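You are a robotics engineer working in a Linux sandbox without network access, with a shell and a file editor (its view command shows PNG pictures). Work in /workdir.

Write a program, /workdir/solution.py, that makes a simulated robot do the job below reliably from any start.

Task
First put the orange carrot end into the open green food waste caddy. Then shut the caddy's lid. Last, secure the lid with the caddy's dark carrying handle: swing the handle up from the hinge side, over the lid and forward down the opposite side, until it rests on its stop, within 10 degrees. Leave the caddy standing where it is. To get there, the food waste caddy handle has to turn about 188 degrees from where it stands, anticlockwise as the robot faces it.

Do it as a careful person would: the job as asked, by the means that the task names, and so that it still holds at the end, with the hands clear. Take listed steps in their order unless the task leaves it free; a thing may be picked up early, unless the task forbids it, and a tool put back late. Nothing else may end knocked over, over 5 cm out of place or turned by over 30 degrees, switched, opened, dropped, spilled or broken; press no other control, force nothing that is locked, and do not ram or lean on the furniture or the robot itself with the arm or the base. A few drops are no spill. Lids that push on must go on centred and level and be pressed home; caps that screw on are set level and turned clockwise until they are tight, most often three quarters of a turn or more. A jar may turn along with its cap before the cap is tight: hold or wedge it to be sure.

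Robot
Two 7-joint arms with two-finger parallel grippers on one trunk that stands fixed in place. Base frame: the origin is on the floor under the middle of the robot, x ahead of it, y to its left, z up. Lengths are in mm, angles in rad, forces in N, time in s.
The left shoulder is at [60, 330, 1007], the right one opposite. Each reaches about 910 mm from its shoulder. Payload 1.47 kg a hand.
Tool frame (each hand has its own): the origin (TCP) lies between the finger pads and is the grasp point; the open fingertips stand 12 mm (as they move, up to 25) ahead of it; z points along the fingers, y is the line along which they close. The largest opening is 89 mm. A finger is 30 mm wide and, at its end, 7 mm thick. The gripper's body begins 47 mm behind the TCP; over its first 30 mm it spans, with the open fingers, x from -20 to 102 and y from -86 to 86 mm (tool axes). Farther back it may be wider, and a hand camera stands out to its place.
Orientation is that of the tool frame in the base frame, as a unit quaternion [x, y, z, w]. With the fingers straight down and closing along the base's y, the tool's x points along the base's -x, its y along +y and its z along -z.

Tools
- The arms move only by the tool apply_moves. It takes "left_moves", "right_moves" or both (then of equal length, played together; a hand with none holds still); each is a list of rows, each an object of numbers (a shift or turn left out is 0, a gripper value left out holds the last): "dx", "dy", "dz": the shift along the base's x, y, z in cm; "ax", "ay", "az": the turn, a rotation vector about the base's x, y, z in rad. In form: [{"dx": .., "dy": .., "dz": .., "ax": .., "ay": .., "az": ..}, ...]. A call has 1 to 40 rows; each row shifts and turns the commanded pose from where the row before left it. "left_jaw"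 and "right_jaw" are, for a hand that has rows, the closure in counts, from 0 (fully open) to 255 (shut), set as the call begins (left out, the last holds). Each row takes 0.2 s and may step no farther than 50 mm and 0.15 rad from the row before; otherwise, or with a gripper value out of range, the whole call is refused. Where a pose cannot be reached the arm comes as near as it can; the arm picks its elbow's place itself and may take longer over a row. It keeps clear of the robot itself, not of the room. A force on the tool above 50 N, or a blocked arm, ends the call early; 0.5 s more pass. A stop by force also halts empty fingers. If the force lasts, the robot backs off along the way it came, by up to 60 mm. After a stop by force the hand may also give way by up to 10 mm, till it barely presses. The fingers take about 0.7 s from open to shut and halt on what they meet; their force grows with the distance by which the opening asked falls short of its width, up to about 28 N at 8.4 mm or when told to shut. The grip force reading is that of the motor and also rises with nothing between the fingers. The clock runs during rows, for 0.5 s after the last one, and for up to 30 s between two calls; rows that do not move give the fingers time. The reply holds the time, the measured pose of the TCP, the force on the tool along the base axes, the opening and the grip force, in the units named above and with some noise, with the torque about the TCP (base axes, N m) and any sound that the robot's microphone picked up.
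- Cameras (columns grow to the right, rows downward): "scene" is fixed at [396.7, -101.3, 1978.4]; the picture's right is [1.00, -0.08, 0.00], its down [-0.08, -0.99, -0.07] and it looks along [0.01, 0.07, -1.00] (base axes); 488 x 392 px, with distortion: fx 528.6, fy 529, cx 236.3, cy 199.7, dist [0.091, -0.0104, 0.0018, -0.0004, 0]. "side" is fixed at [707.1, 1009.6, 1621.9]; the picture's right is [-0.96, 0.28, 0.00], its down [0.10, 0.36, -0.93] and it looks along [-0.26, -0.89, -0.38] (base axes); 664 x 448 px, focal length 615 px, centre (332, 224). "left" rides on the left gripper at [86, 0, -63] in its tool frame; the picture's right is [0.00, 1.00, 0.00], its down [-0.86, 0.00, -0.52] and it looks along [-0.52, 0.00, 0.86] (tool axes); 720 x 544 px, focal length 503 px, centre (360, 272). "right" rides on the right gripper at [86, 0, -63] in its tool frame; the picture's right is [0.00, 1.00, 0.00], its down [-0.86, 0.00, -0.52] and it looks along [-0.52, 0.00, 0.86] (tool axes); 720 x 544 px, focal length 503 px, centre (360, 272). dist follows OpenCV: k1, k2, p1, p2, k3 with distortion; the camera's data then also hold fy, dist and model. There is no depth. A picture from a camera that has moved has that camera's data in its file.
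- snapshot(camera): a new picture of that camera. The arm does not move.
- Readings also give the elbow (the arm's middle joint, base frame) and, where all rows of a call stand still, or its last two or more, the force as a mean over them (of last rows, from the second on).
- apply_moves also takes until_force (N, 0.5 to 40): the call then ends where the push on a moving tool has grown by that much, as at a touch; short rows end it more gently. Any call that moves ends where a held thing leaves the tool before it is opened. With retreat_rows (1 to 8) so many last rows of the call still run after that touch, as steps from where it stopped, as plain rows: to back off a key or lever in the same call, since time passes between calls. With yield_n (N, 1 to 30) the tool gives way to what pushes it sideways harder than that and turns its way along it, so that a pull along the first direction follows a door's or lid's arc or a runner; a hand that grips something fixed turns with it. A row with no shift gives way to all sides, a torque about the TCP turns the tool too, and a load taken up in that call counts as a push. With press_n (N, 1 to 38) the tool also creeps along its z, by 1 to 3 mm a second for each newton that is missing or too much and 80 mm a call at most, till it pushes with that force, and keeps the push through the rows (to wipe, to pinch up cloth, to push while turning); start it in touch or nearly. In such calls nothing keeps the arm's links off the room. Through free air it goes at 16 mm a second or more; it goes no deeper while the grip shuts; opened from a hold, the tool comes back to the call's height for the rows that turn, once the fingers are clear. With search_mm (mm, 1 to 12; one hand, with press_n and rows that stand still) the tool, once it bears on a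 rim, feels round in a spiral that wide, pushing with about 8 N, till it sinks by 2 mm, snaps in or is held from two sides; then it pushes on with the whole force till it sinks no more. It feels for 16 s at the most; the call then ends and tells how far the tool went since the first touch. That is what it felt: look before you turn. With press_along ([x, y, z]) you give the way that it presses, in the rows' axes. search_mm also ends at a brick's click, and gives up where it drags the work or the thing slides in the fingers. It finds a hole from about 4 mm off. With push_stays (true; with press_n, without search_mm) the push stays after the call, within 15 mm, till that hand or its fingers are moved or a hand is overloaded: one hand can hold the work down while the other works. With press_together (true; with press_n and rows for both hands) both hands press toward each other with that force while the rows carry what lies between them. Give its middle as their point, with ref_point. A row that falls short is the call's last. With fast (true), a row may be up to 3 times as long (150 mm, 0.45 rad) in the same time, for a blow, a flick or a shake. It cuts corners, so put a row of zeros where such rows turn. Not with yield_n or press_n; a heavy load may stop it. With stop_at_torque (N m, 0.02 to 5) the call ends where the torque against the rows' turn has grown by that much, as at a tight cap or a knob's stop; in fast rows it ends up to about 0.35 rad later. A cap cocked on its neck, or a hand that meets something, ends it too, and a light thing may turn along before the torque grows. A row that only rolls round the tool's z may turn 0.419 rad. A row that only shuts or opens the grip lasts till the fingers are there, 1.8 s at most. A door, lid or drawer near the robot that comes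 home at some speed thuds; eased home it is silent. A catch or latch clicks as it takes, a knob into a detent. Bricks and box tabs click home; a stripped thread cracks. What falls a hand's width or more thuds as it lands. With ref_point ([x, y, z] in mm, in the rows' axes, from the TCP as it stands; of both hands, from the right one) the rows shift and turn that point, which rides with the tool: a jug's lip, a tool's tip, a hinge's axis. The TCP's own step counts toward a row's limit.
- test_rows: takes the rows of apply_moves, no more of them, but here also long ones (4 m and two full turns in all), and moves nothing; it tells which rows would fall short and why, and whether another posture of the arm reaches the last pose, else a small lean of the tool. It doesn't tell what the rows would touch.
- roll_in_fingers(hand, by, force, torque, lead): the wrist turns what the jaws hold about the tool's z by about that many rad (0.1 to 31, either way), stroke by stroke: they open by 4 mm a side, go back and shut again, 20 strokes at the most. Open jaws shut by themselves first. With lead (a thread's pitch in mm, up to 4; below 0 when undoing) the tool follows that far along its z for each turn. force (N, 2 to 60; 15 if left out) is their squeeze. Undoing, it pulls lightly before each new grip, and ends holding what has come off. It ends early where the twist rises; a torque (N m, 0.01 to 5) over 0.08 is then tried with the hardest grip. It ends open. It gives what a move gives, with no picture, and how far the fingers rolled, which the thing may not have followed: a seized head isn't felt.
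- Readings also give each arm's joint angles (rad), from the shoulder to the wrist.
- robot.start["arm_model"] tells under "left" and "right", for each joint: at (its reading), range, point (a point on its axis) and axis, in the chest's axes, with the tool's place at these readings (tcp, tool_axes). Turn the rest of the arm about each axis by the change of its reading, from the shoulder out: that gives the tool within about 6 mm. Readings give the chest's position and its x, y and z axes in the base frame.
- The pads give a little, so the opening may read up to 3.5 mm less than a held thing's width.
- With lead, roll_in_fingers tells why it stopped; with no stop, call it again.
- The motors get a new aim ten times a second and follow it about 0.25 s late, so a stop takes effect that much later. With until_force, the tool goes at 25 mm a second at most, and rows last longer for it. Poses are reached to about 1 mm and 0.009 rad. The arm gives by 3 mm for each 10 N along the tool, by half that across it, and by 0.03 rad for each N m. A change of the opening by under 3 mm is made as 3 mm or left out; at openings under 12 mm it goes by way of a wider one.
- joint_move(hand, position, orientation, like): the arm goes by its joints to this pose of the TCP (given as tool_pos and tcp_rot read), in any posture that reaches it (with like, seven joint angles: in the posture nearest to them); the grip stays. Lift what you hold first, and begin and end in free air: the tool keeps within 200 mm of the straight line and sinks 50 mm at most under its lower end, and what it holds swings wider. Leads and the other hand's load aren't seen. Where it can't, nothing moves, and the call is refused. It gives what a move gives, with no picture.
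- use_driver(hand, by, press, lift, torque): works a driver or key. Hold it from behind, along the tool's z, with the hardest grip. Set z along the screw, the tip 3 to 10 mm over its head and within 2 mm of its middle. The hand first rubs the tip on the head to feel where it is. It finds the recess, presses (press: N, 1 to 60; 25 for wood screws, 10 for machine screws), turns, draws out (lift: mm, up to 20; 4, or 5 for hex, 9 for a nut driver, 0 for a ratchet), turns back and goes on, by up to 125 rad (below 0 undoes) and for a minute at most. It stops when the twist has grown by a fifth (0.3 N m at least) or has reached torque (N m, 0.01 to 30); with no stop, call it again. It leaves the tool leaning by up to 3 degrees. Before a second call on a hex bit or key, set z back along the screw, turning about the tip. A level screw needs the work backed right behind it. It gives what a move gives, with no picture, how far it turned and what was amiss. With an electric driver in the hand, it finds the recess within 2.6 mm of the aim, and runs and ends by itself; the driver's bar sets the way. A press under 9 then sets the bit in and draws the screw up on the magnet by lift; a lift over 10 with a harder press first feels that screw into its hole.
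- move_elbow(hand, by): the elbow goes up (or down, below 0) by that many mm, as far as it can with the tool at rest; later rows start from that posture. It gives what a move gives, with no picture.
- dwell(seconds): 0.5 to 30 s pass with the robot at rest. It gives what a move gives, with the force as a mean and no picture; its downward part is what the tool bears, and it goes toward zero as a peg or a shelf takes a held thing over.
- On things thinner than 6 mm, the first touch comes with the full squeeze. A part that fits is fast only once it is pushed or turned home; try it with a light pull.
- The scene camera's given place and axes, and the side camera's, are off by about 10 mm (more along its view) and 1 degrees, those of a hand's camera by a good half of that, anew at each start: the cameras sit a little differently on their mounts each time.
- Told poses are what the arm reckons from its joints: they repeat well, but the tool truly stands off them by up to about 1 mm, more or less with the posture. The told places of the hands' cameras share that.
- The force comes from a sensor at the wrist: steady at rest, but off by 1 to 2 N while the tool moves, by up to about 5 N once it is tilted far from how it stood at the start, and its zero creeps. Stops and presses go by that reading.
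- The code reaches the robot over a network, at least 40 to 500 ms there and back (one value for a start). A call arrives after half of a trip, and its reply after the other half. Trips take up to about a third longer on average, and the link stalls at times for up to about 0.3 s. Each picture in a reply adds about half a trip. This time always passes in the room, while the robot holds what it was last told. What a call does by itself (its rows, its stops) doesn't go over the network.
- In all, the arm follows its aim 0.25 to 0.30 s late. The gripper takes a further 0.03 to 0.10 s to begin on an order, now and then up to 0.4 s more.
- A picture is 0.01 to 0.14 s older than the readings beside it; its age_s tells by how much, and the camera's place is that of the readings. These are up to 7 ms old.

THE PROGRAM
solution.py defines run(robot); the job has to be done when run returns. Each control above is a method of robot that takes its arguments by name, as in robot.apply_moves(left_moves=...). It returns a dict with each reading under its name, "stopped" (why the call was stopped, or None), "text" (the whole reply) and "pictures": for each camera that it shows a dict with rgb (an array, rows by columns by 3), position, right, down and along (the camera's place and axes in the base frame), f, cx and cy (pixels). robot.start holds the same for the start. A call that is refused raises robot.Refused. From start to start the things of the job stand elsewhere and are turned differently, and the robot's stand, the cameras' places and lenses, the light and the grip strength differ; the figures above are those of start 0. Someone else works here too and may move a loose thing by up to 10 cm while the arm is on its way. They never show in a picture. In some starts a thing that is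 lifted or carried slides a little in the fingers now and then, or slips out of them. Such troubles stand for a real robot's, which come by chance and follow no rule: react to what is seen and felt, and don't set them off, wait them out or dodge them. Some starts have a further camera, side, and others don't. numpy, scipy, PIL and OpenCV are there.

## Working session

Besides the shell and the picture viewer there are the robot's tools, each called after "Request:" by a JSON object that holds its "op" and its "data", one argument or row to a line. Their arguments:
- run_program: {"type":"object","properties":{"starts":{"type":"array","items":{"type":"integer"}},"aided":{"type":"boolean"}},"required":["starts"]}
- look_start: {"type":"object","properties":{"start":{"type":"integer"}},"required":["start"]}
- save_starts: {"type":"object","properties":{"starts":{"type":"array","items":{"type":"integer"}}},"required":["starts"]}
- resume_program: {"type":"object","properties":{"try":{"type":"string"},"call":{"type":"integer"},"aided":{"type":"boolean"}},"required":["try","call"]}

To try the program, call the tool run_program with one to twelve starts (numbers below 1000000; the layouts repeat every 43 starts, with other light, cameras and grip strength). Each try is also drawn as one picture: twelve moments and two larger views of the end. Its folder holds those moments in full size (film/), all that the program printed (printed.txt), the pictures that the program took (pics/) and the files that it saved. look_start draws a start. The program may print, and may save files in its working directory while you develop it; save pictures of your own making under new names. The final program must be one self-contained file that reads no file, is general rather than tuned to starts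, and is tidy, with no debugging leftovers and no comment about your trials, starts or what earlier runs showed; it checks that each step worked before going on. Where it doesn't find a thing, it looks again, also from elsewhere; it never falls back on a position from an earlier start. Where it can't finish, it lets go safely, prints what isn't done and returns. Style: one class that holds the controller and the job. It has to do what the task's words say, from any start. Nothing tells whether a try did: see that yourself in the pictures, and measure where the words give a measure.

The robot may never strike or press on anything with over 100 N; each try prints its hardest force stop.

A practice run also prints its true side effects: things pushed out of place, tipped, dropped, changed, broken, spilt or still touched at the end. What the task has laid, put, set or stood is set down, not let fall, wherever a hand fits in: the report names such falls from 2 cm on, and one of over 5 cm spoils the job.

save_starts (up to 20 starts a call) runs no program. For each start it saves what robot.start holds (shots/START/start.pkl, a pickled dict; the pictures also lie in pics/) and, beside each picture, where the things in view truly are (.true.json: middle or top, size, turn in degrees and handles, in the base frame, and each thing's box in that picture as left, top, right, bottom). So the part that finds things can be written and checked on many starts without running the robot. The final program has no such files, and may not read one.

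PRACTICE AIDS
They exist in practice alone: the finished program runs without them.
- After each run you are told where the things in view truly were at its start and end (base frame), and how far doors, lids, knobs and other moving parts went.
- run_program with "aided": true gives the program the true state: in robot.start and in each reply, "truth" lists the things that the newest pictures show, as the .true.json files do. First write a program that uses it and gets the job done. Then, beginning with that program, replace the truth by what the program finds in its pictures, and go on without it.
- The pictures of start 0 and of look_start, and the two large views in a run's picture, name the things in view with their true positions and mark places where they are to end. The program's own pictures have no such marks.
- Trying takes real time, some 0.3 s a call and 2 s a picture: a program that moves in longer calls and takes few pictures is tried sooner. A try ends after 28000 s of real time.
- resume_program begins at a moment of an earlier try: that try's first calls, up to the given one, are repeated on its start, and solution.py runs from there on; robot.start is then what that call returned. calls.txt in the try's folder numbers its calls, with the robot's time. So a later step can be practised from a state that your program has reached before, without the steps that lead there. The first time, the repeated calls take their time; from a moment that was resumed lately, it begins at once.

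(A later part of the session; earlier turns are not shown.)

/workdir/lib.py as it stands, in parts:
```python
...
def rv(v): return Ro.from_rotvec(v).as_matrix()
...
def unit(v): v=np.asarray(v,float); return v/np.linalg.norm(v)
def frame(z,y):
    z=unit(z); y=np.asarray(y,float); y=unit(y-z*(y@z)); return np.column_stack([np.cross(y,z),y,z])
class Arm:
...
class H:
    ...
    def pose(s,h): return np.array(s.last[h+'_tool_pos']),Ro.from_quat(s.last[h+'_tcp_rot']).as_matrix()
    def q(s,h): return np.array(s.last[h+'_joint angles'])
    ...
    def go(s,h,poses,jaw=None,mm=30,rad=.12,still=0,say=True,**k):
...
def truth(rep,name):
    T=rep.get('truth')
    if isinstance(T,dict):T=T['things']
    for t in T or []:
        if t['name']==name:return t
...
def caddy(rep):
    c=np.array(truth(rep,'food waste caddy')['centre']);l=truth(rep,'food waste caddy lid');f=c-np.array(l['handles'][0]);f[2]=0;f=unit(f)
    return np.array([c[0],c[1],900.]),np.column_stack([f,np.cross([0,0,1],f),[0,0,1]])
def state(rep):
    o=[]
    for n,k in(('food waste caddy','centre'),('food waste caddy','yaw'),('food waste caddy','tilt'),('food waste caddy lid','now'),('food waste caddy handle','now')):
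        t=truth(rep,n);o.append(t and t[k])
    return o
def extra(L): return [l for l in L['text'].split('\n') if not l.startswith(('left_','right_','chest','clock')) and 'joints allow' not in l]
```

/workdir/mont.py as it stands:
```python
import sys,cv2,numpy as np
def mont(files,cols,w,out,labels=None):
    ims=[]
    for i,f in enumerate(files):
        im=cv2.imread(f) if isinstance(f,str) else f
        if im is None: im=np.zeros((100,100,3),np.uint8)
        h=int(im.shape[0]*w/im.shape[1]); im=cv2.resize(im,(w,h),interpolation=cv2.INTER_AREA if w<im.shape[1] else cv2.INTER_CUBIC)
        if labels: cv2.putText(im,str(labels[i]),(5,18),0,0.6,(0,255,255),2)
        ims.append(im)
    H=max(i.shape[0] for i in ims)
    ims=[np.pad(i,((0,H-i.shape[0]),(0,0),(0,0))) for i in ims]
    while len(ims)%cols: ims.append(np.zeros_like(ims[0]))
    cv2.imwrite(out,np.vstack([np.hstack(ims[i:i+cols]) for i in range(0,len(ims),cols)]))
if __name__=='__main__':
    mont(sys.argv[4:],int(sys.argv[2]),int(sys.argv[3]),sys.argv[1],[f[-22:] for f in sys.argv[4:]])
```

Request:
{"op": "resume_program", "data": {
  "try": "006_start0",
  "call": 17,
  "aided": true
}}

```text
start 0: the program ran to its end; ended at 62 s after 32 calls; force stops 0; side effects: none; picture: runs/007_start0/film.png
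truly, at the start (base frame, mm): carrot end middle [496.0, 112.0, 912.0], turned -164.0 degrees; food waste caddy middle [499.0, -57.0, 994.0], turned 161.0 degrees; food waste caddy lid middle [457.0, -180.0, 1179.0], turned to 108.0 degrees (shut 0.0, open 108.0); food waste caddy handle middle [469.0, -146.0, 1053.0], turned to -94.0 degrees (shut -94.0, open 94.0); spray bottle trigger middle [724.0, -376.0, 1125.0], turned to -0.0 degrees (shut 0.0, open 20.0)
truly, at the end (base frame, mm): carrot end middle [496.0, 112.0, 912.0], turned -164.0 degrees; food waste caddy middle [499.0, -56.0, 994.0], turned 161.0 degrees; food waste caddy lid middle [500.0, -55.0, 1100.0], turned to 2.6 degrees (shut 0.0, open 108.0); food waste caddy handle middle [469.0, -145.0, 1053.0], turned to -94.0 degrees (shut -94.0, open 94.0); dishwasher tablet middle [723.0, 42.0, 911.0], turned -80.0 degrees; dishwasher tablet middle [720.0, 80.0, 911.0], turned -83.0 degrees; tablet dish middle [720.0, 80.0, 917.0], turned -86.0 degrees; side plate middle [765.0, -140.0, 910.0], turned -90.0 degrees; dishwasher tablet middle [717.0, 118.0, 911.0], turned -86.0 degrees; spray bottle trigger middle [724.0, -376.0, 1125.0], turned to -0.0 degrees (shut 0.0, open 20.0); limescale spray trigger middle [804.0, -294.0, 1125.0], turned to -0.0 degrees (shut 0.0, open 20.0); teaspoon middle [815.0, 40.0, 907.0], turned -82.0 degrees; spray bottle middle [760.0, -370.0, 1035.0], turned 10.0 degrees; mug middle [715.0, 225.0, 947.0], turned -130.0 degrees; limescale spray middle [840.0, -290.0, 1035.0], turned 6.0 degrees
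truly, parts that move: food waste caddy lid turns from 0 (shut) to 108 (open) degrees: 108 at the start, 2.4 to 108 on the way, 2.6 at the end; food waste caddy handle turns from -94 (shut) to 94 (open) degrees: -94 at the start, -94 to -94 on the way, -94 at the end; spray bottle trigger turns from 0 (shut) to 20 (open) degrees: -0 at the start, -0 to -0 on the way, -0 at the end; limescale spray trigger turns from 0 (shut) to 20 (open) degrees: -0 at the start, -0 to -0 on the way, -0 at the end
4] [0.3, 0.0, 0.6] [-0.02, 0.03, 0.02] 0.0 [[499.0, -56.0, 994.0], 161.0, 0, 2.6, -94.0] None ['right hand out of reach, approached as far as the arm can: row 1 (row 1: joint 7 at its end (1 is at the shoulder); short by 4.0 mm and 0.052 rad)']
-70 [492.2, -67.3, 1141.4] [0.3, 0.1, 0.3] [-0.03, 0.03, 0.01] 0.0 [[499.0, -56.0, 994.0], 161.0, 0, 2.6, -94.0] None ['right hand out of reach, approached as far as the arm can: row 1 (row 1: joint 7 at its end (1 is at the shoulder); short by 4.0 mm and 0.052 rad)']
-65 [492.2, -67.3, 1141.4] [0.3, 0.2, 0.3] [-0.04, 0.03, 0.02] 0.0 [[499.0, -56.0, 994.0], 161.0, 0, 2.6, -94.0] None ['right hand out of reach, approached as far as the arm can: row 1 (row 1: joint 7 at its end (1 is at the shoulder); short by 4.0 mm and 0.052 rad)']
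-60 [492.2, -67.3, 1141.4] [0.3, 0.1, 0.3] [-0.02, 0.03, 0.02] 0.0 [[499.0, -56.0, 994.0], 161.0, 0, 2.6, -94.0] None ['right hand out of reach, approached as far as the arm can: row 1 (row 1: joint 7 at its end (1 is at the shoulder); short by 4.0 mm and 0.052 rad)']
-55 [492.2, -67.3, 1141.4] [0.3, 0.3, 0.6] [-0.06, 0.03, 0.02] 0.0 [[499.0, -56.0, 994.0], 161.0, 0, 2.6, -94.0] None ['right hand out of reach, approached as far as the arm can: row 1 (row 1: joint 7 at its end (1 is at the shoulder); short by 4.0 mm and 0.052 rad)']
-50 [492.2, -67.4, 1141.4] [0.3, 0.4, 0.4] [-0.07, 0.03, 0.02] 0.0 [[499.0, -56.0, 994.0], 161.0, 0, 2.6, -94.0] None ['right hand out of reach, approached as far as the arm can: row 1 (row 1: joint 7 at its end (1 is at the shoulder); short by 4.0 mm and 0.07 rad)']
-45 [492.2, -67.3, 1141.4] [0.0, 0.0, 0.3] [-0.01, -0.01, 0.01] 0.0 [[499.0, -56.0, 994.0], 161.0, 0, 2.6, -94.0] None ['right hand out of reach, approached as far as the arm can: row 1 (row 1: joint 7 at its end (1 is at the shoulder); short by 4.0 mm and 0.07 rad)']
 right t 60.4 p [492.2, -67.3, 1141.4] F [0.7, 0.2, 0.5] M [-0.04, 0.09, 0.03] w 28.1 0.1 stop None {}
open [492.2, -67.3, 1141.4] [0.7, 0.2, 0.5] [-0.04, 0.09, 0.03] 28.1 [[499.0, -56.0, 994.0], 161.0, 0, 2.6, -94.0] None []
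 right t 61.6 p [488.7, -70.8, 1159.8] F [0.5, 0.4, 0.1] M [-0.06, 0.06, 0.0] w 28.1 0.1 stop None {}
off [488.7, -70.8, 1159.8] [0.5, 0.4, 0.1] [-0.06, 0.06, 0.0] 28.1 [[499.0, -56.0, 994.0], 161.0, 0, 2.6, -94.0] None ['right hand out of reach, approached as far as the arm can: row 3 (row 3: joint 7 at its end (1 is at the shoulder); short by 11.0 mm and 0.0 rad)']
[[499.0, -56.0, 994.0], 161.0, 0, 2.6, -94.0]
```

```bash
cd /workdir; cut -c1-260 runs/007_start0/printed.txt | head -30; ls runs
```

```text
dict_keys(['stopped', 'text', 'clock', 'left_tool_pos', 'left_tcp_rot', 'left_ft_force', 'left_moment', 'left_grip_width', 'left_finger_force', 'left_joint angles', 'left_elbow', 'right_tool_pos', 'right_tcp_rot', 'right_ft_force', 'right_moment', 'right_grip_
 right t 26.3 p [468.4, -127.1, 1163.1] F [-0.2, 0.3, 0.5] M [-0.06, 0.0, -0.02] w 0.0 22.2 stop None {}
above [468.4, -127.1, 1163.1] [-0.2, 0.3, 0.5] [-0.06, 0.0, -0.02] 0.0 [[499.0, -57.0, 994.0], 161.0, 0, 2.6, -94.0] None []
220 [470.4, -128.0, 1143.7] [0.1, 0.1, 0.6] [-0.02, 0.04, 0.0] 0.0 [[499.0, -57.0, 994.0], 161.0, 0, 2.6, -94.0] None []
214 [470.0, -127.8, 1137.7] [0.2, 0.1, 0.6] [-0.02, 0.04, 0.0] 0.0 [[499.0, -57.0, 994.0], 161.0, 0, 2.6, -94.0] None []
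210 [469.6, -127.2, 1133.7] [0.2, 0.4, 0.6] [-0.07, 0.05, 0.0] 0.0 [[499.0, -57.0, 994.0], 161.0, 0, 2.6, -94.0] None []
207 [469.5, -127.5, 1130.5] [0.0, 0.1, 0.5] [-0.04, 0.01, -0.01] 0.0 [[499.0, -57.0, 994.0], 161.0, 0, 2.6, -94.0] None []
204 [469.7, -127.1, 1129.7] [0.7, -0.4, 3.9] [-0.05, 0.14, 0.02] 0.0 [[499.0, -57.0, 994.0], 161.0, 0, 2.6, -94.0] None []
202 [469.5, -127.3, 1129.6] [0.1, 0.8, 9.4] [-0.03, 0.11, -0.01] 0.0 [[499.0, -57.0, 994.0], 161.0, 0, 2.5, -94.0] None []
200 [469.4, -127.1, 1129.5] [-1.2, -0.5, 19.1] [-0.12, 0.21, 0.02] 0.0 [[499.0, -57.0, 994.0], 161.0, 0, 2.5, -94.0] None []
198 [469.3, -127.1, 1129.3] [-2.3, -0.6, 30.6] [-0.1, 0.27, -0.04] 0.0 [[499.0, -57.0, 994.0], 161.0, 0, 2.4, -94.0] None []
 right t 41.0 p [469.3, -129.0, 1143.4] F [0.3, 0.0, 0.3] M [-0.01, 0.05, 0.01] w 0.0 22.3 stop None {}
above [469.3, -129.0, 1143.4] [0.3, 0.0, 0.3] [-0.01, 0.05, 0.01] 0.0 [[499.0, -56.0, 994.0], 161.0, 0, 2.6, -94.0] None []
 right t 44.0 p [492.1, -68.2, 1143.5] F [0.4, 0.0, 0.4] M [-0.01, 0.07, 0.02] w 28.1 0.2 stop None {}
pre [492.1, -68.2, 1143.5] [0.4, 0.0, 0.4] [-0.01, 0.07, 0.02] 28.1 [[499.0, -56.0, 994.0], 161.0, 0, 2.6, -94.0] None ['right hand out of reach, approached as far as the arm can: row 7 (row 7: joint 7 at its end (1 is at the shoulder); short by 8.0 mm and 0.0
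 right t 45.8 p [492.2, -67.3, 1141.3] F [0.2, 0.2, 0.4] M [-0.05, 0.01, 0.01] w 28.1 0.0 stop None {}
in [492.2, -67.3, 1141.3] [0.2, 0.2, 0.4] [-0.05, 0.01, 0.01] 28.1 [[499.0, -56.0, 994.0], 161.0, 0, 2.6, -94.0] None ['right hand out of reach, approached as far as the arm can: row 1 (row 1: joint 7 at its end (1 is at the shoulder); short by 9.0 mm and 0.08
 right t 47.5 p [492.2, -67.3, 1141.4] F [0.4, 0.1, 0.2] M [-0.02, 0.04, 0.02] w 0.0 23.2 stop None {}
grip [492.2, -67.3, 1141.4] [0.4, 0.1, 0.2] [-0.02, 0.04, 0.02] 0.0 [[499.0, -56.0, 994.0], 161.0, 0, 2.6, -94.0] None ['right hand out of reach, approached as far as the arm can: row 1 (row 1: joint 7 at its end (1 is at the shoulder); short by 11.0 mm and 0.
-90 [492.2, -67.3, 1141.4] [0.1, 0.1, 0.4] [-0.02, 0.0, 0.01] 0.0 [[499.0, -56.0, 994.0], 161.0, 0, 2.6, -94.0] None []
-85 [492.2, -67.3, 1141.4] [0.3, 0.0, 0.4] [-0.01, 0.03, 0.02] 0.0 [[499.0, -56.0, 994.0], 161.0, 0, 2.6, -94.0] None []
-80 [492.2, -67.3, 1141.4] [0.3, 0.1, 0.5] [-0.03, 0.04, 0.02] 0.0 [[499.0, -56.0, 994.0], 161.0, 0, 2.6, -94.0] None ['right hand out of reach, approached as far as the arm can: row 1 (row 1: joint 7 at its end (1 is at the shoulder); short by 4.0 mm and 0.03
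-75 [492.2, -67.3, 1141.4] [0.3, 0.0, 0.6] [-0.02, 0.03, 0.02] 0.0 [[499.0, -56.0, 994.0], 161.0, 0, 2.6, -94.0] None ['right hand out of reach, approached as far as the arm can: row 1 (row 1: joint 7 at its end (1 is at the shoulder); short by 4.0 mm and 0.05
-70 [492.2, -67.3, 1141.4] [0.3, 0.1, 0.3] [-0.03, 0.03, 0.01] 0.0 [[499.0, -56.0, 994.0], 161.0, 0, 2.6, -94.0] None ['right hand out of reach, approached as far as the arm can: row 1 (row 1: joint 7 at its end (1 is at the shoulder); short by 4.0 mm and 0.05
-65 [492.2, -67.3, 1141.4] [0.3, 0.2, 0.3] [-0.04, 0.03, 0.02] 0.0 [[499.0, -56.0, 994.0], 161.0, 0, 2.6, -94.0] None ['right hand out of reach, approached as far as the arm can: row 1 (row 1: joint 7 at its end (1 is at the shoulder); short by 4.0 mm and 0.05
-60 [492.2, -67.3, 1141.4] [0.3, 0.1, 0.3] [-0.02, 0.03, 0.02] 0.0 [[499.0, -56.0, 994.0], 161.0, 0, 2.6, -94.0] None ['right hand out of reach, approached as far as the arm can: row 1 (row 1: joint 7 at its end (1 is at the shoulder); short by 4.0 mm and 0.05
-55 [492.2, -67.3, 1141.4] [0.3, 0.3, 0.6] [-0.06, 0.03, 0.02] 0.0 [[499.0, -56.0, 994.0], 161.0, 0, 2.6, -94.0] None ['right hand out of reach, approached as far as the arm can: row 1 (row 1: joint 7 at its end (1 is at the shoulder); short by 4.0 mm and 0.05
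-50 [492.2, -67.4, 1141.4] [0.3, 0.4, 0.4] [-0.07, 0.03, 0.02] 0.0 [[499.0, -56.0, 994.0], 161.0, 0, 2.6, -94.0] None ['right hand out of reach, approached as far as the arm can: row 1 (row 1: joint 7 at its end (1 is at the shoulder); short by 4.0 mm and 0.07
-45 [492.2, -67.3, 1141.4] [0.0, 0.0, 0.3] [-0.01, -0.01, 0.01] 0.0 [[499.0, -56.0, 994.0], 161.0, 0, 2.6, -94.0] None ['right hand out of reach, approached as far as the arm can: row 1 (row 1: joint 7 at its end (1 is at the shoulder); short by 4.0 mm and 0.0
 right t 60.4 p [492.2, -67.3, 1141.4] F [0.7, 0.2, 0.5] M [-0.04, 0.09, 0.03] w 28.1 0.1 stop None {}
003_start0
004_start0
005_start0
006_start0
007_start0
```

```bash
cd /workdir; sed -i "s/f=c-np.array(l\['handles'\]\[0\])/f=c-np.array(l['pivot'])/" lib.py
cat > solution.py <<'E'
import sys; sys.path.insert(0,'/workdir')
from lib import *
def run(robot):
    h=H(robot)
    o,C=caddy(robot.start);f,a,up=C.T
    W=lambda *v:o+C@np.array(v,float)
    def say(t): print(t,h.last['right_tool_pos'],h.last['right_ft_force'],h.last['right_moment'],h.last['right_grip_width'],state(h.last),h.last['stopped'],[e[:90] for e in extra(h.last)])
    z=unit(np.array([1,.6,0])*.4+[0,0,-1]);R=frame(z,[-.6,1,0])
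    h.go('right',[(W(70,0,240)-25*z,R)]);say('above')
    for zz in (220,214,212,210,208,206,204,202,200,198,196,194):
        h.go('right',[(W(70,0,zz)-25*z,R)],still=3,mm=4,say=False);say(zz)
        if abs(h.last['right_ft_force'][2])>30:break
    h.go('right',[(W(70,0,240)-25*z,R)]);say('above')
    def hp(d,r=127): t=math.radians(d);return W(r*math.sin(t),0,160+r*math.cos(t))
    def hR(d): t=math.radians(d);rad=C@[math.sin(t),0,math.cos(t)];tan=C@[math.cos(t),0,-math.sin(t)];return frame(-tan,-rad)
    R=hR(-94);h.go('right',[(hp(-94)-R[:,2]*90,R)],jaw=175);robot.snapshot(camera='right');say('pre')
    h.go('right',[(hp(-94)-R[:,2]*12,R)],mm=10,until_force=6);say('in');robot.snapshot(camera='right')
    h.go('right',[(hp(-94)-R[:,2]*12,R)],jaw=255,still=5);say('grip')
    for d in range(-90,-54,5):
        R=hR(d);h.go('right',[(hp(d)-R[:,2]*12,R)],mm=4,still=3,say=False);say(d)
    h.go('right',[h.pose('right')],jaw=175,still=5);say('open')
    p,R=h.pose('right');h.go('right',[(p-R[:,2]*50,R)],mm=10,still=10);say('off')
    robot.snapshot(camera='side');robot.snapshot(camera='right');r=robot.snapshot(camera='scene');print(state(r))
E
```

```text
(no output)
```

Request:
{"op": "resume_program", "data": {
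  "try": "006_start0",
  "call": 17,
  "aided": true
}}

```text
start 0: the program ran to its end; ended at 75 s after 29 calls; force stops 0; side effects: none; picture: runs/008_start0/film.png
truly, at the start (base frame, mm): carrot end middle [496.0, 112.0, 912.0], turned -164.0 degrees; food waste caddy middle [499.0, -57.0, 994.0], turned 161.0 degrees; food waste caddy lid middle [457.0, -180.0, 1179.0], turned to 108.0 degrees (shut 0.0, open 108.0); food waste caddy handle middle [469.0, -146.0, 1053.0], turned to -94.0 degrees (shut -94.0, open 94.0); spray bottle trigger middle [724.0, -376.0, 1125.0], turned to -0.0 degrees (shut 0.0, open 20.0)
truly, at the end (base frame, mm): carrot end middle [496.0, 112.0, 912.0], turned -164.0 degrees; food waste caddy middle [500.0, -60.0, 994.0], turned 161.0 degrees; food waste caddy lid middle [500.0, -59.0, 1095.0], turned to -0.0 degrees (shut 0.0, open 108.0); food waste caddy handle middle [469.0, -148.0, 1053.0], turned to -94.0 degrees (shut -94.0, open 94.0); spray bottle trigger middle [724.0, -376.0, 1125.0], turned to -0.0 degrees (shut 0.0, open 20.0); limescale spray trigger middle [804.0, -294.0, 1125.0], turned to -0.0 degrees (shut 0.0, open 20.0); side plate middle [765.0, -140.0, 910.0], turned -90.0 degrees; dishwasher tablet middle [723.0, 42.0, 911.0], turned -80.0 degrees; dishwasher tablet middle [720.0, 80.0, 911.0], turned -83.0 degrees; tablet dish middle [720.0, 80.0, 917.0], turned -86.0 degrees; spray bottle middle [760.0, -370.0, 1035.0], turned 10.0 degrees; dishwasher tablet middle [717.0, 118.0, 911.0], turned -86.0 degrees; limescale spray middle [840.0, -290.0, 1035.0], turned 6.0 degrees
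truly, parts that move: food waste caddy lid turns from 0 (shut) to 108 (open) degrees: 108 at the start, -0 to 108 on the way, -0 at the end; food waste caddy handle turns from -94 (shut) to 94 (open) degrees: -94 at the start, -94 to -57 on the way, -94 at the end; spray bottle trigger turns from 0 (shut) to 20 (open) degrees: -0 at the start, -0 to -0 on the way, -0 at the end; limescale spray trigger turns from 0 (shut) to 20 (open) degrees: -0 at the start, -0 to -0 on the way, -0 at the end
0.0 stop None {}
pre [455.4, -182.9, 1141.1] [0.2, -0.1, 0.0] [0.01, 0.03, 0.0] 28.1 [[497.0, -59.0, 994.0], 161.0, 0, -0.0, -94.0] None []
 right t 51.0 p [458.1, -177.6, 1078.3] F [0.2, 0.0, 0.4] M [0.0, 0.04, 0.01] w 28.1 0.0 stop stopped in row 8 (right hand): the force on the tool changed by as much as was asked; the commanded pose now lies on the row's line, as far along as the tool got {}
in [458.1, -177.6, 1078.3] [0.2, 0.0, 0.4] [0.0, 0.04, 0.01] 28.1 [[498.0, -58.0, 994.0], 162.0, 0, -0.0, -94.0] stopped in row 8 (right hand): the force on the tool changed by as much as was asked; the commanded pose now lies on the row's line, as far along as the tool got ['stopped in row 8 (right hand): the force on the tool changed by as much as was asked; the ']
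 right t 53.1 p [457.5, -177.8, 1068.1] F [-1.3, -1.1, 9.7] M [-0.03, 0.03, 0.05] w 6.8 28.1 stop None {}
grip [457.5, -177.8, 1068.1] [-1.3, -1.1, 9.7] [-0.03, 0.03, 0.05] 6.8 [[499.0, -58.0, 994.0], 161.0, 0, -0.0, -94.0] None []
-90 [457.0, -176.6, 1069.5] [0.1, 1.1, 5.3] [0.29, -0.09, 0.06] 6.8 [[500.0, -58.0, 994.0], 161.0, 0, -0.0, -93.4] None []
-85 [457.5, -176.2, 1080.2] [-0.3, 0.6, 0.0] [-0.09, 0.05, 0.01] 6.8 [[499.0, -59.0, 994.0], 161.0, 0, -0.0, -88.5] None []
-80 [459.8, -174.0, 1094.1] [0.4, 0.9, -0.2] [-0.06, 0.09, 0.08] 6.8 [[501.0, -59.0, 994.0], 161.0, 0, -0.0, -82.3] None []
-75 [459.3, -169.4, 1104.3] [-0.4, 0.9, 0.3] [0.0, 0.13, -0.04] 6.8 [[500.0, -58.0, 994.0], 161.0, 0, -0.0, -77.4] None []
-70 [461.7, -166.3, 1114.8] [-0.4, 0.9, 0.2] [-0.02, 0.09, 0.06] 6.8 [[500.0, -59.0, 994.0], 161.0, 0, -0.0, -72.2] None []
-65 [463.2, -161.0, 1124.6] [0.0, 0.2, 0.1] [-0.07, 0.04, 0.01] 6.8 [[500.0, -59.0, 994.0], 161.0, 0, -0.0, -67.2] None []
-60 [465.4, -155.3, 1133.7] [-0.2, 0.5, 0.6] [0.06, 0.2, -0.01] 6.8 [[500.0, -59.0, 994.0], 161.0, 0, -0.0, -62.2] None []
-55 [467.2, -149.4, 1142.9] [0.7, -0.1, 1.0] [-0.01, 0.09, -0.01] 6.8 [[500.0, -60.0, 994.0], 161.0, 0, -0.0, -57.0] None []
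 right t 70.1 p [467.2, -149.4, 1142.9] F [-0.1, 1.0, 0.4] M [-0.09, -0.03, 0.04] w 28.1 0.1 stop None {}
open [467.2, -149.4, 1142.9] [-0.1, 1.0, 0.4] [-0.09, -0.03, 0.04] 28.1 [[500.0, -60.0, 994.0], 161.0, 0, -0.0, -94.0] None []
 right t 74.1 p [475.6, -123.6, 1182.5] F [0.4, 0.6, 0.3] M [-0.05, 0.04, -0.01] w 28.1 0.1 stop None {}
off [475.6, -123.6, 1182.5] [0.4, 0.6, 0.3] [-0.05, 0.04, -0.01] 28.1 [[500.0, -60.0, 994.0], 161.0, 0, -0.0, -94.0] None []
[[500.0, -60.0, 994.0], 161.0, 0, -0.0, -94.0]
```

```bash
cd /workdir; cut -c1-220 runs/008_start0/printed.txt | grep -v "^ right"
```

```text
above [513.8, 2.5, 1162.6] [0.1, 0.1, 0.5] [-0.02, 0.03, -0.01] 0.0 [[499.0, -57.0, 994.0], 161.0, 0, 2.6, -94.0] None []
220 [512.0, 5.0, 1142.2] [0.2, 0.0, 0.1] [-0.01, 0.02, 0.0] 0.0 [[499.0, -57.0, 994.0], 161.0, 0, 2.6, -94.0] None []
214 [512.9, 3.9, 1137.3] [-0.1, 0.2, 0.5] [-0.04, 0.01, -0.02] 0.0 [[499.0, -57.0, 994.0], 161.0, 0, 2.6, -94.0] None []
212 [512.7, 3.8, 1136.0] [1.0, 0.5, 2.5] [0.0, 0.03, 0.0] 0.0 [[499.0, -57.0, 994.0], 161.0, 0, 2.4, -94.0] None []
210 [513.0, 4.1, 1134.8] [0.6, 0.5, 6.9] [-0.07, 0.04, -0.02] 0.0 [[499.0, -57.0, 994.0], 161.0, 0, 2.1, -94.0] None []
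208 [512.7, 4.1, 1134.0] [2.3, 1.4, 11.1] [-0.01, 0.01, -0.01] 0.0 [[499.0, -57.0, 994.0], 161.0, 0, 1.8, -94.0] None []
206 [512.9, 4.3, 1129.3] [2.7, 1.3, 13.3] [-0.03, 0.09, 0.03] 0.0 [[499.0, -57.0, 994.0], 161.0, 0, -0.0, -94.0] None ['heard: click']
204 [512.8, 4.2, 1129.3] [2.6, 1.8, 16.1] [0.0, 0.09, 0.02] 0.0 [[499.0, -57.0, 994.0], 161.0, 0, -0.0, -94.0] None []
202 [513.1, 4.3, 1129.2] [2.1, 2.7, 22.9] [-0.02, 0.07, -0.03] 0.0 [[499.0, -57.0, 994.0], 161.0, 0, -0.0, -94.0] None []
200 [512.9, 4.4, 1129.1] [-0.2, 0.1, 32.1] [-0.09, 0.21, 0.05] 0.0 [[499.0, -57.0, 994.0], 161.0, 0, -0.0, -94.0] None []
above [511.3, 0.6, 1141.3] [1.0, 0.1, 0.9] [-0.03, 0.15, 0.01] 0.0 [[497.0, -59.0, 994.0], 161.0, 0, -0.0, -94.0] None []
pre [455.4, -182.9, 1141.1] [0.2, -0.1, 0.0] [0.01, 0.03, 0.0] 28.1 [[497.0, -59.0, 994.0], 161.0, 0, -0.0, -94.0] None []
in [458.1, -177.6, 1078.3] [0.2, 0.0, 0.4] [0.0, 0.04, 0.01] 28.1 [[498.0, -58.0, 994.0], 162.0, 0, -0.0, -94.0] stopped in row 8 (right hand): the force on the tool changed by as much as was asked; the commanded pose no
grip [457.5, -177.8, 1068.1] [-1.3, -1.1, 9.7] [-0.03, 0.03, 0.05] 6.8 [[499.0, -58.0, 994.0], 161.0, 0, -0.0, -94.0] None []
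-90 [457.0, -176.6, 1069.5] [0.1, 1.1, 5.3] [0.29, -0.09, 0.06] 6.8 [[500.0, -58.0, 994.0], 161.0, 0, -0.0, -93.4] None []
-85 [457.5, -176.2, 1080.2] [-0.3, 0.6, 0.0] [-0.09, 0.05, 0.01] 6.8 [[499.0, -59.0, 994.0], 161.0, 0, -0.0, -88.5] None []
-80 [459.8, -174.0, 1094.1] [0.4, 0.9, -0.2] [-0.06, 0.09, 0.08] 6.8 [[501.0, -59.0, 994.0], 161.0, 0, -0.0, -82.3] None []
-75 [459.3, -169.4, 1104.3] [-0.4, 0.9, 0.3] [0.0, 0.13, -0.04] 6.8 [[500.0, -58.0, 994.0], 161.0, 0, -0.0, -77.4] None []
-70 [461.7, -166.3, 1114.8] [-0.4, 0.9, 0.2] [-0.02, 0.09, 0.06] 6.8 [[500.0, -59.0, 994.0], 161.0, 0, -0.0, -72.2] None []
-65 [463.2, -161.0, 1124.6] [0.0, 0.2, 0.1] [-0.07, 0.04, 0.01] 6.8 [[500.0, -59.0, 994.0], 161.0, 0, -0.0, -67.2] None []
-60 [465.4, -155.3, 1133.7] [-0.2, 0.5, 0.6] [0.06, 0.2, -0.01] 6.8 [[500.0, -59.0, 994.0], 161.0, 0, -0.0, -62.2] None []
-55 [467.2, -149.4, 1142.9] [0.7, -0.1, 1.0] [-0.01, 0.09, -0.01] 6.8 [[500.0, -60.0, 994.0], 161.0, 0, -0.0, -57.0] None []
open [467.2, -149.4, 1142.9] [-0.1, 1.0, 0.4] [-0.09, -0.03, 0.04] 28.1 [[500.0, -60.0, 994.0], 161.0, 0, -0.0, -94.0] None []
off [475.6, -123.6, 1182.5] [0.4, 0.6, 0.3] [-0.05, 0.04, -0.01] 28.1 [[500.0, -60.0, 994.0], 161.0, 0, -0.0, -94.0] None []
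[[500.0, -60.0, 994.0], 161.0, 0, -0.0, -94.0]
```

```bash
cd /workdir
cat > solution.py <<'E'
import sys; sys.path.insert(0,'/workdir')
from lib import *
def run(robot):
    h=H(robot);A={k:Arm(robot.start,k) for k in('left','right')}
    o,C=caddy(robot.start);f,a,up=C.T
    W=lambda *v:o+C@np.array(v,float)
    def say(t): print(t,h.last['left_tool_pos'],h.last['left_ft_force'],h.last['left_moment'],h.last['left_grip_width'],state(h.last),truth(h.last,'carrot end') and truth(h.last,'carrot end')['centre'],h.last['stopped'],[e[:90] for e in extra(h.last)])
    def go(p,R,**k): h.go('left',[(np.array(p,float),R)],say=False,**k)
    p,R=h.pose('left')
    def D(yaw,tilt=0,head=0): return rv(np.array([np.sin(head),-np.cos(head),0])*tilt)@rv([0,0,yaw])@R
    go([400,250,1200],D(-1.2));go([430,200,1180],D(-2.4));go([450,150,1150],D(-3.3));say('a');print(h.q('left'))
    robot.snapshot(camera='left')
    go([470,150,1100],D(-3.4,.6,-1.4));robot.snapshot(camera='left');say('b')
    go([470,120,1200],D(-3.4,.7,-1.4));robot.snapshot(camera='left');say('b')
    go([480,130,1050],D(-3.14,.0));robot.snapshot(camera='left');say('b')
    c=np.array(truth(robot.start,'carrot end')['centre'])
    R1=D(-3.14+1.4)
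    go(c+[0,30,100],R1,jaw=80);go(c+[0,0,70],R1);robot.snapshot(camera='left');go(c+[0,0,16],R1,mm=15);say('c');go(c+[0,0,16],R1,jaw=175,still=5);say('g');robot.snapshot(camera='left')
    go(c+[0,30,100],R1);go(c+[0,20,230],R1);say('lift')
    x=-a if a[0]<0 else a
    R2=frame([0,0,-1],np.cross([0,0,-1],x));q=W(0,0,0)-27*x
    go(q+[0,0,240],R2);say('over');robot.snapshot(camera='left')
    for z in (180,120,80,60):
        go(q+[0,0,z],R2,until_force=4);say(z);robot.snapshot(camera='left')
        if h.last['stopped']:break
    robot.snapshot(camera='side')
    go(*h.pose('left'),jaw=130,still=5);say('open');go(q+[0,0,240],R2);say('out');robot.snapshot(camera='left')
E
```

```text
(no output)
```

Request:
{"op": "run_program", "data": {
  "starts": [0],
  "aided": true
}}

```text
start 0: the program ran to its end; ended at 24 s after 32 calls; force stops 0; side effects: none; picture: runs/009_start0/film.png
truly, at the start (base frame, mm): carrot end middle [496.0, 112.0, 912.0], turned -164.0 degrees; food waste caddy middle [499.0, -57.0, 994.0], turned 161.0 degrees; food waste caddy lid middle [457.0, -180.0, 1179.0], turned to 108.0 degrees (shut 0.0, open 108.0); food waste caddy handle middle [469.0, -146.0, 1053.0], turned to -94.0 degrees (shut -94.0, open 94.0); spray bottle trigger middle [724.0, -376.0, 1125.0], turned to -0.0 degrees (shut 0.0, open 20.0)
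truly, at the end (base frame, mm): carrot end middle [496.0, 112.0, 912.0], turned -164.0 degrees; food waste caddy middle [499.0, -57.0, 994.0], turned 161.0 degrees; food waste caddy lid middle [457.0, -180.0, 1179.0], turned to 108.0 degrees (shut 0.0, open 108.0); food waste caddy handle middle [469.0, -146.0, 1053.0], turned to -94.0 degrees (shut -94.0, open 94.0); mug middle [715.0, 225.0, 947.0], turned -130.0 degrees; spray bottle trigger middle [724.0, -376.0, 1125.0], turned to -0.0 degrees (shut 0.0, open 20.0); dishwasher tablet middle [717.0, 118.0, 911.0], turned -86.0 degrees; dishwasher tablet middle [720.0, 80.0, 911.0], turned -83.0 degrees; tablet dish middle [720.0, 80.0, 917.0], turned -86.0 degrees
truly, parts that move: food waste caddy lid turns from 0 (shut) to 108 (open) degrees: 108 at the start, 108 to 108 on the way, 108 at the end; food waste caddy handle turns from -94 (shut) to 94 (open) degrees: -94 at the start, -94 to -94 on the way, -94 at the end; spray bottle trigger turns from 0 (shut) to 20 (open) degrees: -0 at the start, -0 to -0 on the way, -0 at the end
 [-0.1, 0.0, 0.3] [-0.01, -0.01, 0.0] 88.8 [[499.0, -57.0, 994.0], 161.0, 0, 108.0, -94.0] [496.0, 112.0, 912.0] None ['left hand out of reach, approached as far as the arm can: row 1 (row 1: the arm would meet']
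c [408.4, 236.8, 1187.9] [0.1, -0.1, -0.2] [0.0, 0.02, -0.01] 60.8 [[499.0, -57.0, 994.0], 161.0, 0, 108.0, -94.0] [496.0, 112.0, 912.0] None ['left hand out of reach, approached as far as the arm can: row 1 (row 1: the arm would meet']
g [408.4, 236.7, 1187.9] [0.2, 0.0, 0.1] [-0.01, 0.03, -0.01] 28.1 [[499.0, -57.0, 994.0], 161.0, 0, 108.0, -94.0] [496.0, 112.0, 912.0] None ['left hand out of reach, approached as far as the arm can: row 1 (row 1: the arm would meet']
lift [408.4, 236.7, 1187.8] [-0.1, -0.1, -0.1] [0.01, 0.0, 0.0] 28.1 [[499.0, -57.0, 994.0], 161.0, 0, 108.0, -94.0] [496.0, 112.0, 912.0] None ['left hand out of reach, approached as far as the arm can: row 1 (row 1: the arm would meet']
over [408.4, 236.7, 1187.8] [0.0, -0.1, 0.1] [0.01, 0.01, 0.0] 28.1 [[499.0, -57.0, 994.0], 161.0, 0, 108.0, -94.0] [496.0, 112.0, 912.0] None ['left hand out of reach, approached as far as the arm can: row 1 (row 1: the arm would meet']
180 [408.4, 236.7, 1187.8] [0.0, 0.0, 0.2] [-0.01, 0.01, 0.0] 28.1 [[499.0, -57.0, 994.0], 161.0, 0, 108.0, -94.0] [496.0, 112.0, 912.0] None ['left hand out of reach, approached as far as the arm can: row 1 (row 1: the arm would meet']
120 [408.4, 236.7, 1187.8] [0.1, 0.1, -0.1] [-0.01, 0.03, 0.0] 28.1 [[499.0, -57.0, 994.0], 161.0, 0, 108.0, -94.0] [496.0, 112.0, 912.0] None ['left hand out of reach, approached as far as the arm can: row 1 (row 1: the arm would meet']
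80 [408.4, 236.7, 1187.8] [0.0, 0.2, -0.1] [-0.03, 0.01, 0.0] 28.1 [[499.0, -57.0, 994.0], 161.0, 0, 108.0, -94.0] [496.0, 112.0, 912.0] None ['left hand out of reach, approached as far as the arm can: row 1 (row 1: the arm would meet']
60 [408.4, 236.7, 1187.8] [0.0, 0.1, 0.1] [-0.02, 0.01, -0.01] 28.1 [[499.0, -57.0, 994.0], 161.0, 0, 108.0, -94.0] [496.0, 112.0, 912.0] None ['left hand out of reach, approached as far as the arm can: row 1 (row 1: the arm would meet']
open [408.4, 236.7, 1187.8] [0.0, 0.1, 0.0] [-0.03, 0.02, 0.0] 44.0 [[499.0, -57.0, 994.0], 161.0, 0, 108.0, -94.0] [496.0, 112.0, 912.0] None []
out [408.4, 236.7, 1187.8] [0.0, 0.1, -0.1] [-0.02, 0.01, -0.01] 44.0 [[499.0, -57.0, 994.0], 161.0, 0, 108.0, -94.0] [496.0, 112.0, 912.0] None ['left hand out of reach, approached as far as the arm can: row 1 (row 1: the arm would meet']
```

```bash
cd /workdir; grep -a -o "the arm would meet.*" runs/009_start0/printed.txt | head -1; sed -i 's/D(-1.2)/D(1.2)/; s/D(-2.4)/D(2.0)/; s/D(-3.3)/D(2.2)/; s/D(-3.4,.6,-1.4)/D(1.75,.6,-1.4)/; s/D(-3.4,.7,-1.4)/D(1.75,.7,-1.4)/; s/D(-3.14,.0)/D(1.57,.0)/; s/D(-3.14+1.4)/D(2.8)/; s/x=-a if a\[0\]<0 else a/x=-a if a[0]<0 else a/' solution.py; sed -i 's/e\[:90\]/e[60:160]/' solution.py
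```

```text
the arm would meet']
```

Request:
{"op": "run_program", "data": {
  "starts": [0],
  "aided": true
}}

```text
start 0: the program ran to its end; ended at 42 s after 32 calls; force stops 0; side effects: none; picture: runs/010_start0/film.png
truly, at the start (base frame, mm): carrot end middle [496.0, 112.0, 912.0], turned -164.0 degrees; food waste caddy middle [499.0, -57.0, 994.0], turned 161.0 degrees; food waste caddy lid middle [457.0, -180.0, 1179.0], turned to 108.0 degrees (shut 0.0, open 108.0); food waste caddy handle middle [469.0, -146.0, 1053.0], turned to -94.0 degrees (shut -94.0, open 94.0); spray bottle trigger middle [724.0, -376.0, 1125.0], turned to -0.0 degrees (shut 0.0, open 20.0)
truly, at the end (base frame, mm): carrot end middle [474.0, -48.0, 916.0], turned -166.0 degrees; food waste caddy middle [498.0, -61.0, 994.0], turned 162.0 degrees; food waste caddy lid middle [457.0, -185.0, 1179.0], turned to 108.0 degrees (shut 0.0, open 108.0); food waste caddy handle middle [469.0, -150.0, 1053.0], turned to -94.0 degrees (shut -94.0, open 94.0); dishwasher tablet middle [723.0, 42.0, 911.0], turned -80.0 degrees; dishwasher tablet middle [720.0, 80.0, 911.0], turned -83.0 degrees; tablet dish middle [720.0, 80.0, 917.0], turned -86.0 degrees; dishwasher tablet middle [717.0, 118.0, 911.0], turned -86.0 degrees; side plate middle [765.0, -140.0, 910.0], turned -90.0 degrees; limescale spray trigger middle [804.0, -294.0, 1125.0], turned to -0.0 degrees (shut 0.0, open 20.0); spray bottle trigger middle [724.0, -376.0, 1125.0], turned to -0.0 degrees (shut 0.0, open 20.0); teaspoon middle [815.0, 40.0, 907.0], turned -82.0 degrees; mug middle [715.0, 225.0, 947.0], turned -130.0 degrees
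truly, parts that move: food waste caddy lid turns from 0 (shut) to 108 (open) degrees: 108 at the start, 108 to 108 on the way, 108 at the end; food waste caddy handle turns from -94 (shut) to 94 (open) degrees: -94 at the start, -94 to -94 on the way, -94 at the end; spray bottle trigger turns from 0 (shut) to 20 (open) degrees: -0 at the start, -0 to -0 on the way, -0 at the end; top kitchen unit drawer slides from 0 (shut) to 460 (open) mm: 0 at the start, 0 to 0 on the way, 0 at the end; second kitchen unit drawer slides from 0 (shut) to 460 (open) mm: 0 at the start, 0 to 0 on the way, 0 at the end; limescale spray trigger turns from 0 (shut) to 20 (open) degrees: -0 at the start, -0 to -0 on the way, -0 at the end
a [449.6, 149.6, 1150.5] [0.0, -0.6, 0.1] [0.1, -0.01, 0.0] 88.8 [[499.0, -57.0, 994.0], 161.0, 0, 108.0, -94.0] [496.0, 112.0, 912.0] None []
[ 0.525 -0.129 -0.084  1.655 -0.01   1.614 -0.499]
b [470.3, 150.7, 1099.7] [-0.2, 0.1, 0.0] [0.0, -0.01, 0.01] 88.8 [[499.0, -57.0, 994.0], 161.0, 0, 108.0, -94.0] [496.0, 112.0, 912.0] None []
b [469.9, 119.1, 1200.3] [0.3, 0.3, -0.2] [-0.04, 0.03, -0.03] 88.8 [[499.0, -57.0, 994.0], 161.0, 0, 108.0, -94.0] [496.0, 112.0, 912.0] None []
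b [480.4, 130.4, 1050.9] [-0.2, -0.5, 0.2] [0.07, -0.02, -0.02] 88.8 [[499.0, -57.0, 994.0], 161.0, 0, 108.0, -94.0] [496.0, 112.0, 912.0] None []
c [496.8, 113.1, 928.1] [-0.2, -0.1, 0.0] [0.01, -0.02, 0.0] 60.8 [[498.0, -61.0, 994.0], 162.0, 0, 108.0, -94.0] [496.0, 112.0, 912.0] None []
g [495.4, 111.8, 928.0] [-0.1, 0.2, 0.0] [-0.03, -0.01, -0.01] 32.8 [[498.0, -61.0, 994.0], 162.0, 0, 108.0, -94.0] [496.0, 111.0, 912.0] None []
lift [495.3, 131.7, 1141.4] [0.1, 0.3, -0.1] [-0.04, 0.01, 0.0] 32.8 [[498.0, -61.0, 994.0], 162.0, 0, 108.0, -94.0] [496.0, 132.0, 1125.0] None []
over [473.3, -49.2, 1139.7] [-0.1, -0.3, -0.3] [0.02, 0.01, -0.01] 32.8 [[498.0, -61.0, 994.0], 162.0, 0, 108.0, -94.0] [474.0, -50.0, 1124.0] None []
180 [474.3, -47.5, 1080.7] [0.1, 0.6, -0.2] [-0.06, 0.02, -0.02] 32.8 [[498.0, -61.0, 994.0], 162.0, 0, 108.0, -94.0] [474.0, -48.0, 1065.0] None []
120 [473.4, -47.4, 1018.8] [-0.1, 0.2, -0.2] [-0.04, -0.01, -0.01] 32.8 [[498.0, -61.0, 994.0], 162.0, 0, 108.0, -94.0] [474.0, -48.0, 1003.0] None []
80 [473.3, -49.3, 980.5] [0.2, 0.1, -0.1] [0.0, 0.03, -0.01] 32.8 [[498.0, -61.0, 994.0], 162.0, 0, 108.0, -94.0] [474.0, -50.0, 965.0] None []
60 [473.8, -47.0, 960.2] [0.0, 0.0, 0.2] [0.0, 0.0, 0.0] 32.8 [[498.0, -61.0, 994.0], 162.0, 0, 108.0, -94.0] [474.0, -48.0, 944.0] None []
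open [473.6, -47.0, 960.5] [0.0, 0.1, 0.2] [-0.03, 0.0, -0.01] 43.6 [[498.0, -61.0, 994.0], 162.0, 0, 108.0, -94.0] [474.0, -48.0, 916.0] None []
out [473.6, -48.9, 1138.6] [0.4, -0.1, -0.1] [0.01, 0.05, -0.01] 43.6 [[498.0, -61.0, 994.0], 162.0, 0, 108.0, -94.0] [474.0, -48.0, 916.0] None []
```

```bash
cd /workdir; cat runs/010_start0/calls.txt | tr '\n' ';'; python3 -c "
import cv2,glob,numpy as np
from mont import mont
F=sorted(glob.glob('runs/010_start0/pics/0*_left.png'))[1:]+sorted(glob.glob('runs/010_start0/pics/0*_side.png'))[1:]
F=F[:8]+F[9:]
mont([(255*(cv2.imread(f)/255.)**.7).astype(np.uint8) for f in F],4,480,'view/z.png',[f[-13:] for f in F])"
```

```text
1 2.6 s apply_moves;2 4.7 s apply_moves;3 6.0 s apply_moves;4 6.1 s snapshot;5 8.4 s apply_moves;6 8.5 s snapshot;7 10.1 s apply_moves;8 10.2 s snapshot;9 12.1 s apply_moves;10 12.3 s snapshot;11 15.2 s apply_moves;12 17.1 s apply_moves;13 17.4 s snapshot;14 19.7 s apply_moves;15 21.6 s apply_moves;16 21.7 s snapshot;17 23.2 s apply_moves;18 24.9 s apply_moves;19 27.0 s apply_moves;20 27.2 s snapshot;21 30.3 s apply_moves;22 30.4 s snapshot;23 33.6 s apply_moves;24 33.8 s snapshot;25 36.1 s apply_moves;26 36.2 s snapshot;27 37.8 s apply_moves;28 37.9 s snapshot;29 38.2 s snapshot;30 40.3 s apply_moves;31 42.2 s apply_moves;32 42.3 s snapshot;
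```

View /workdir/view/z.png

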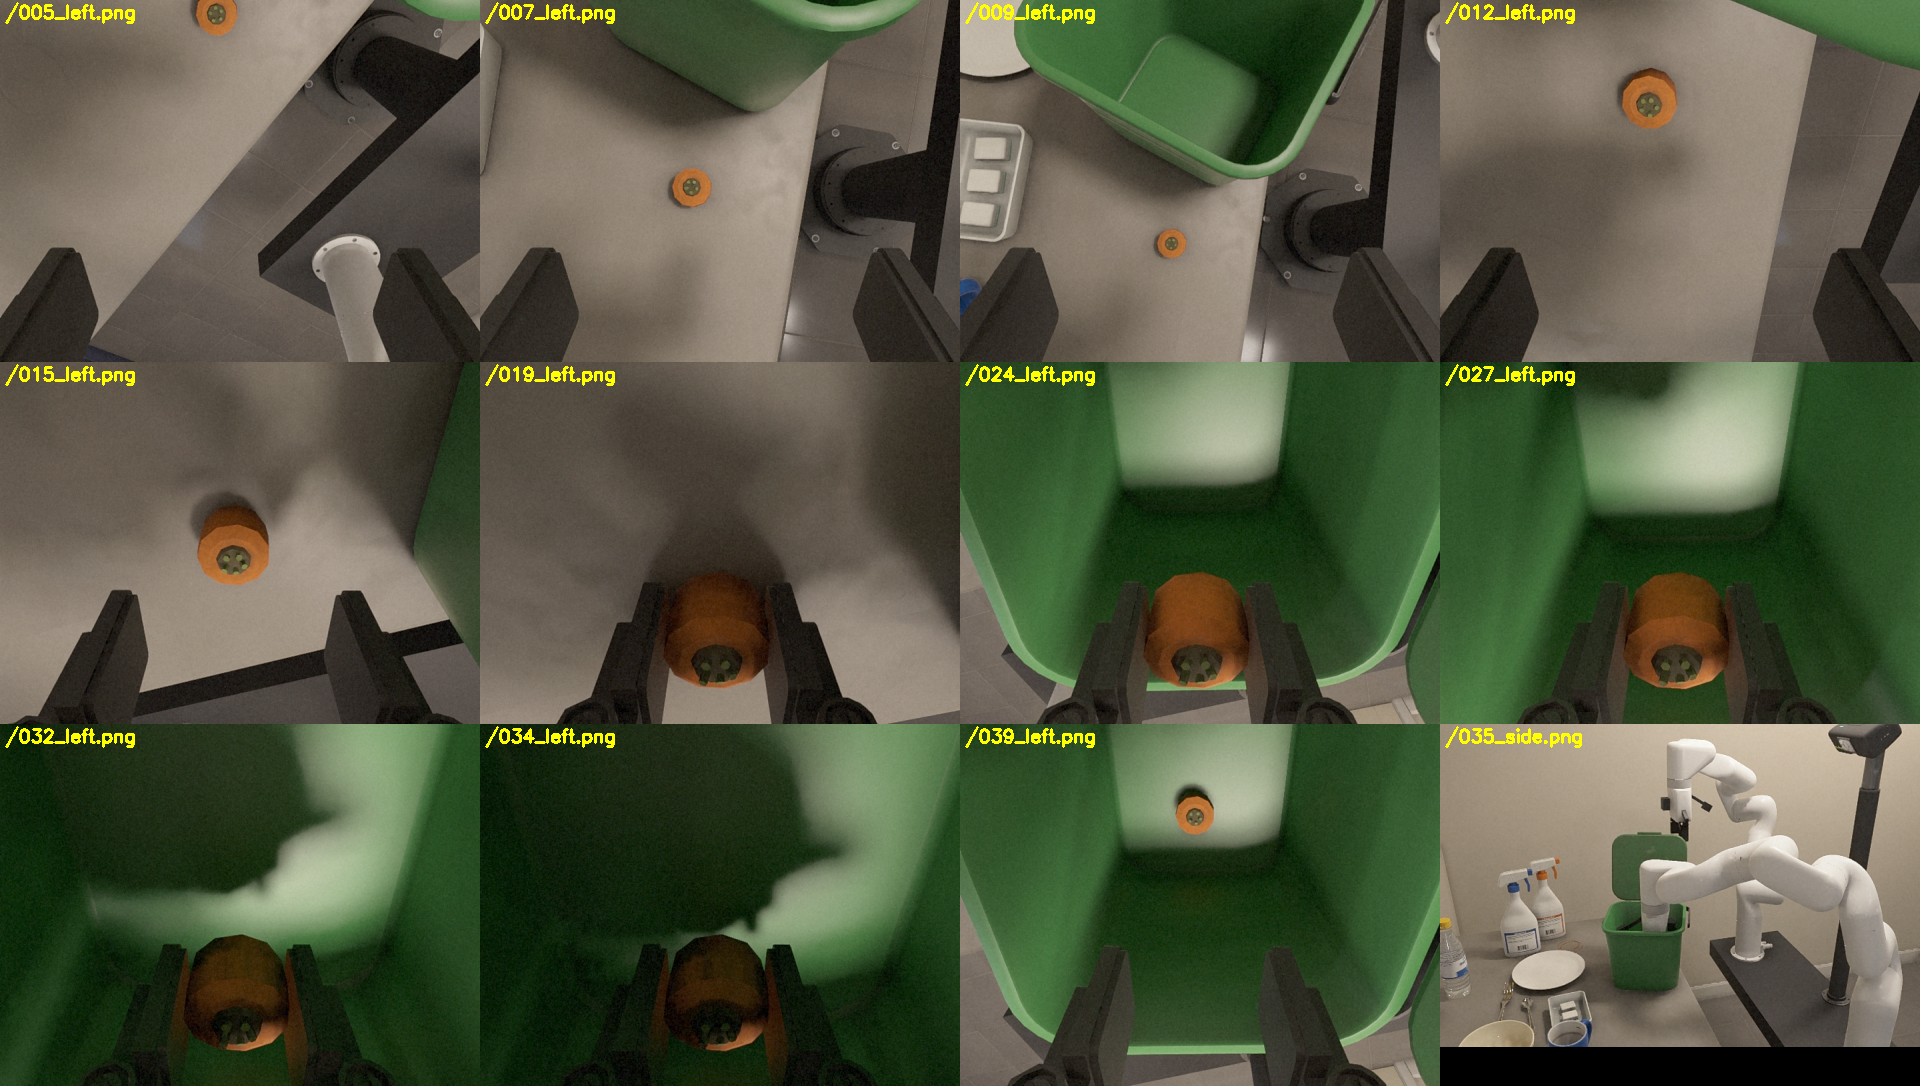

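```bash
cd /workdir; cat > solution.py <<'E'
import sys; sys.path.insert(0,'/workdir')
from lib import *
def run(robot):
    h=H(robot)
    h.go('left',[h.pose('left')],jaw=130,still=8);print(extra(h.last),truth(h.last,'carrot end'))
    p,R=h.pose('left');h.go('left',[(p+[-60,150,30],R)])
E
```

```text
(no output)
```

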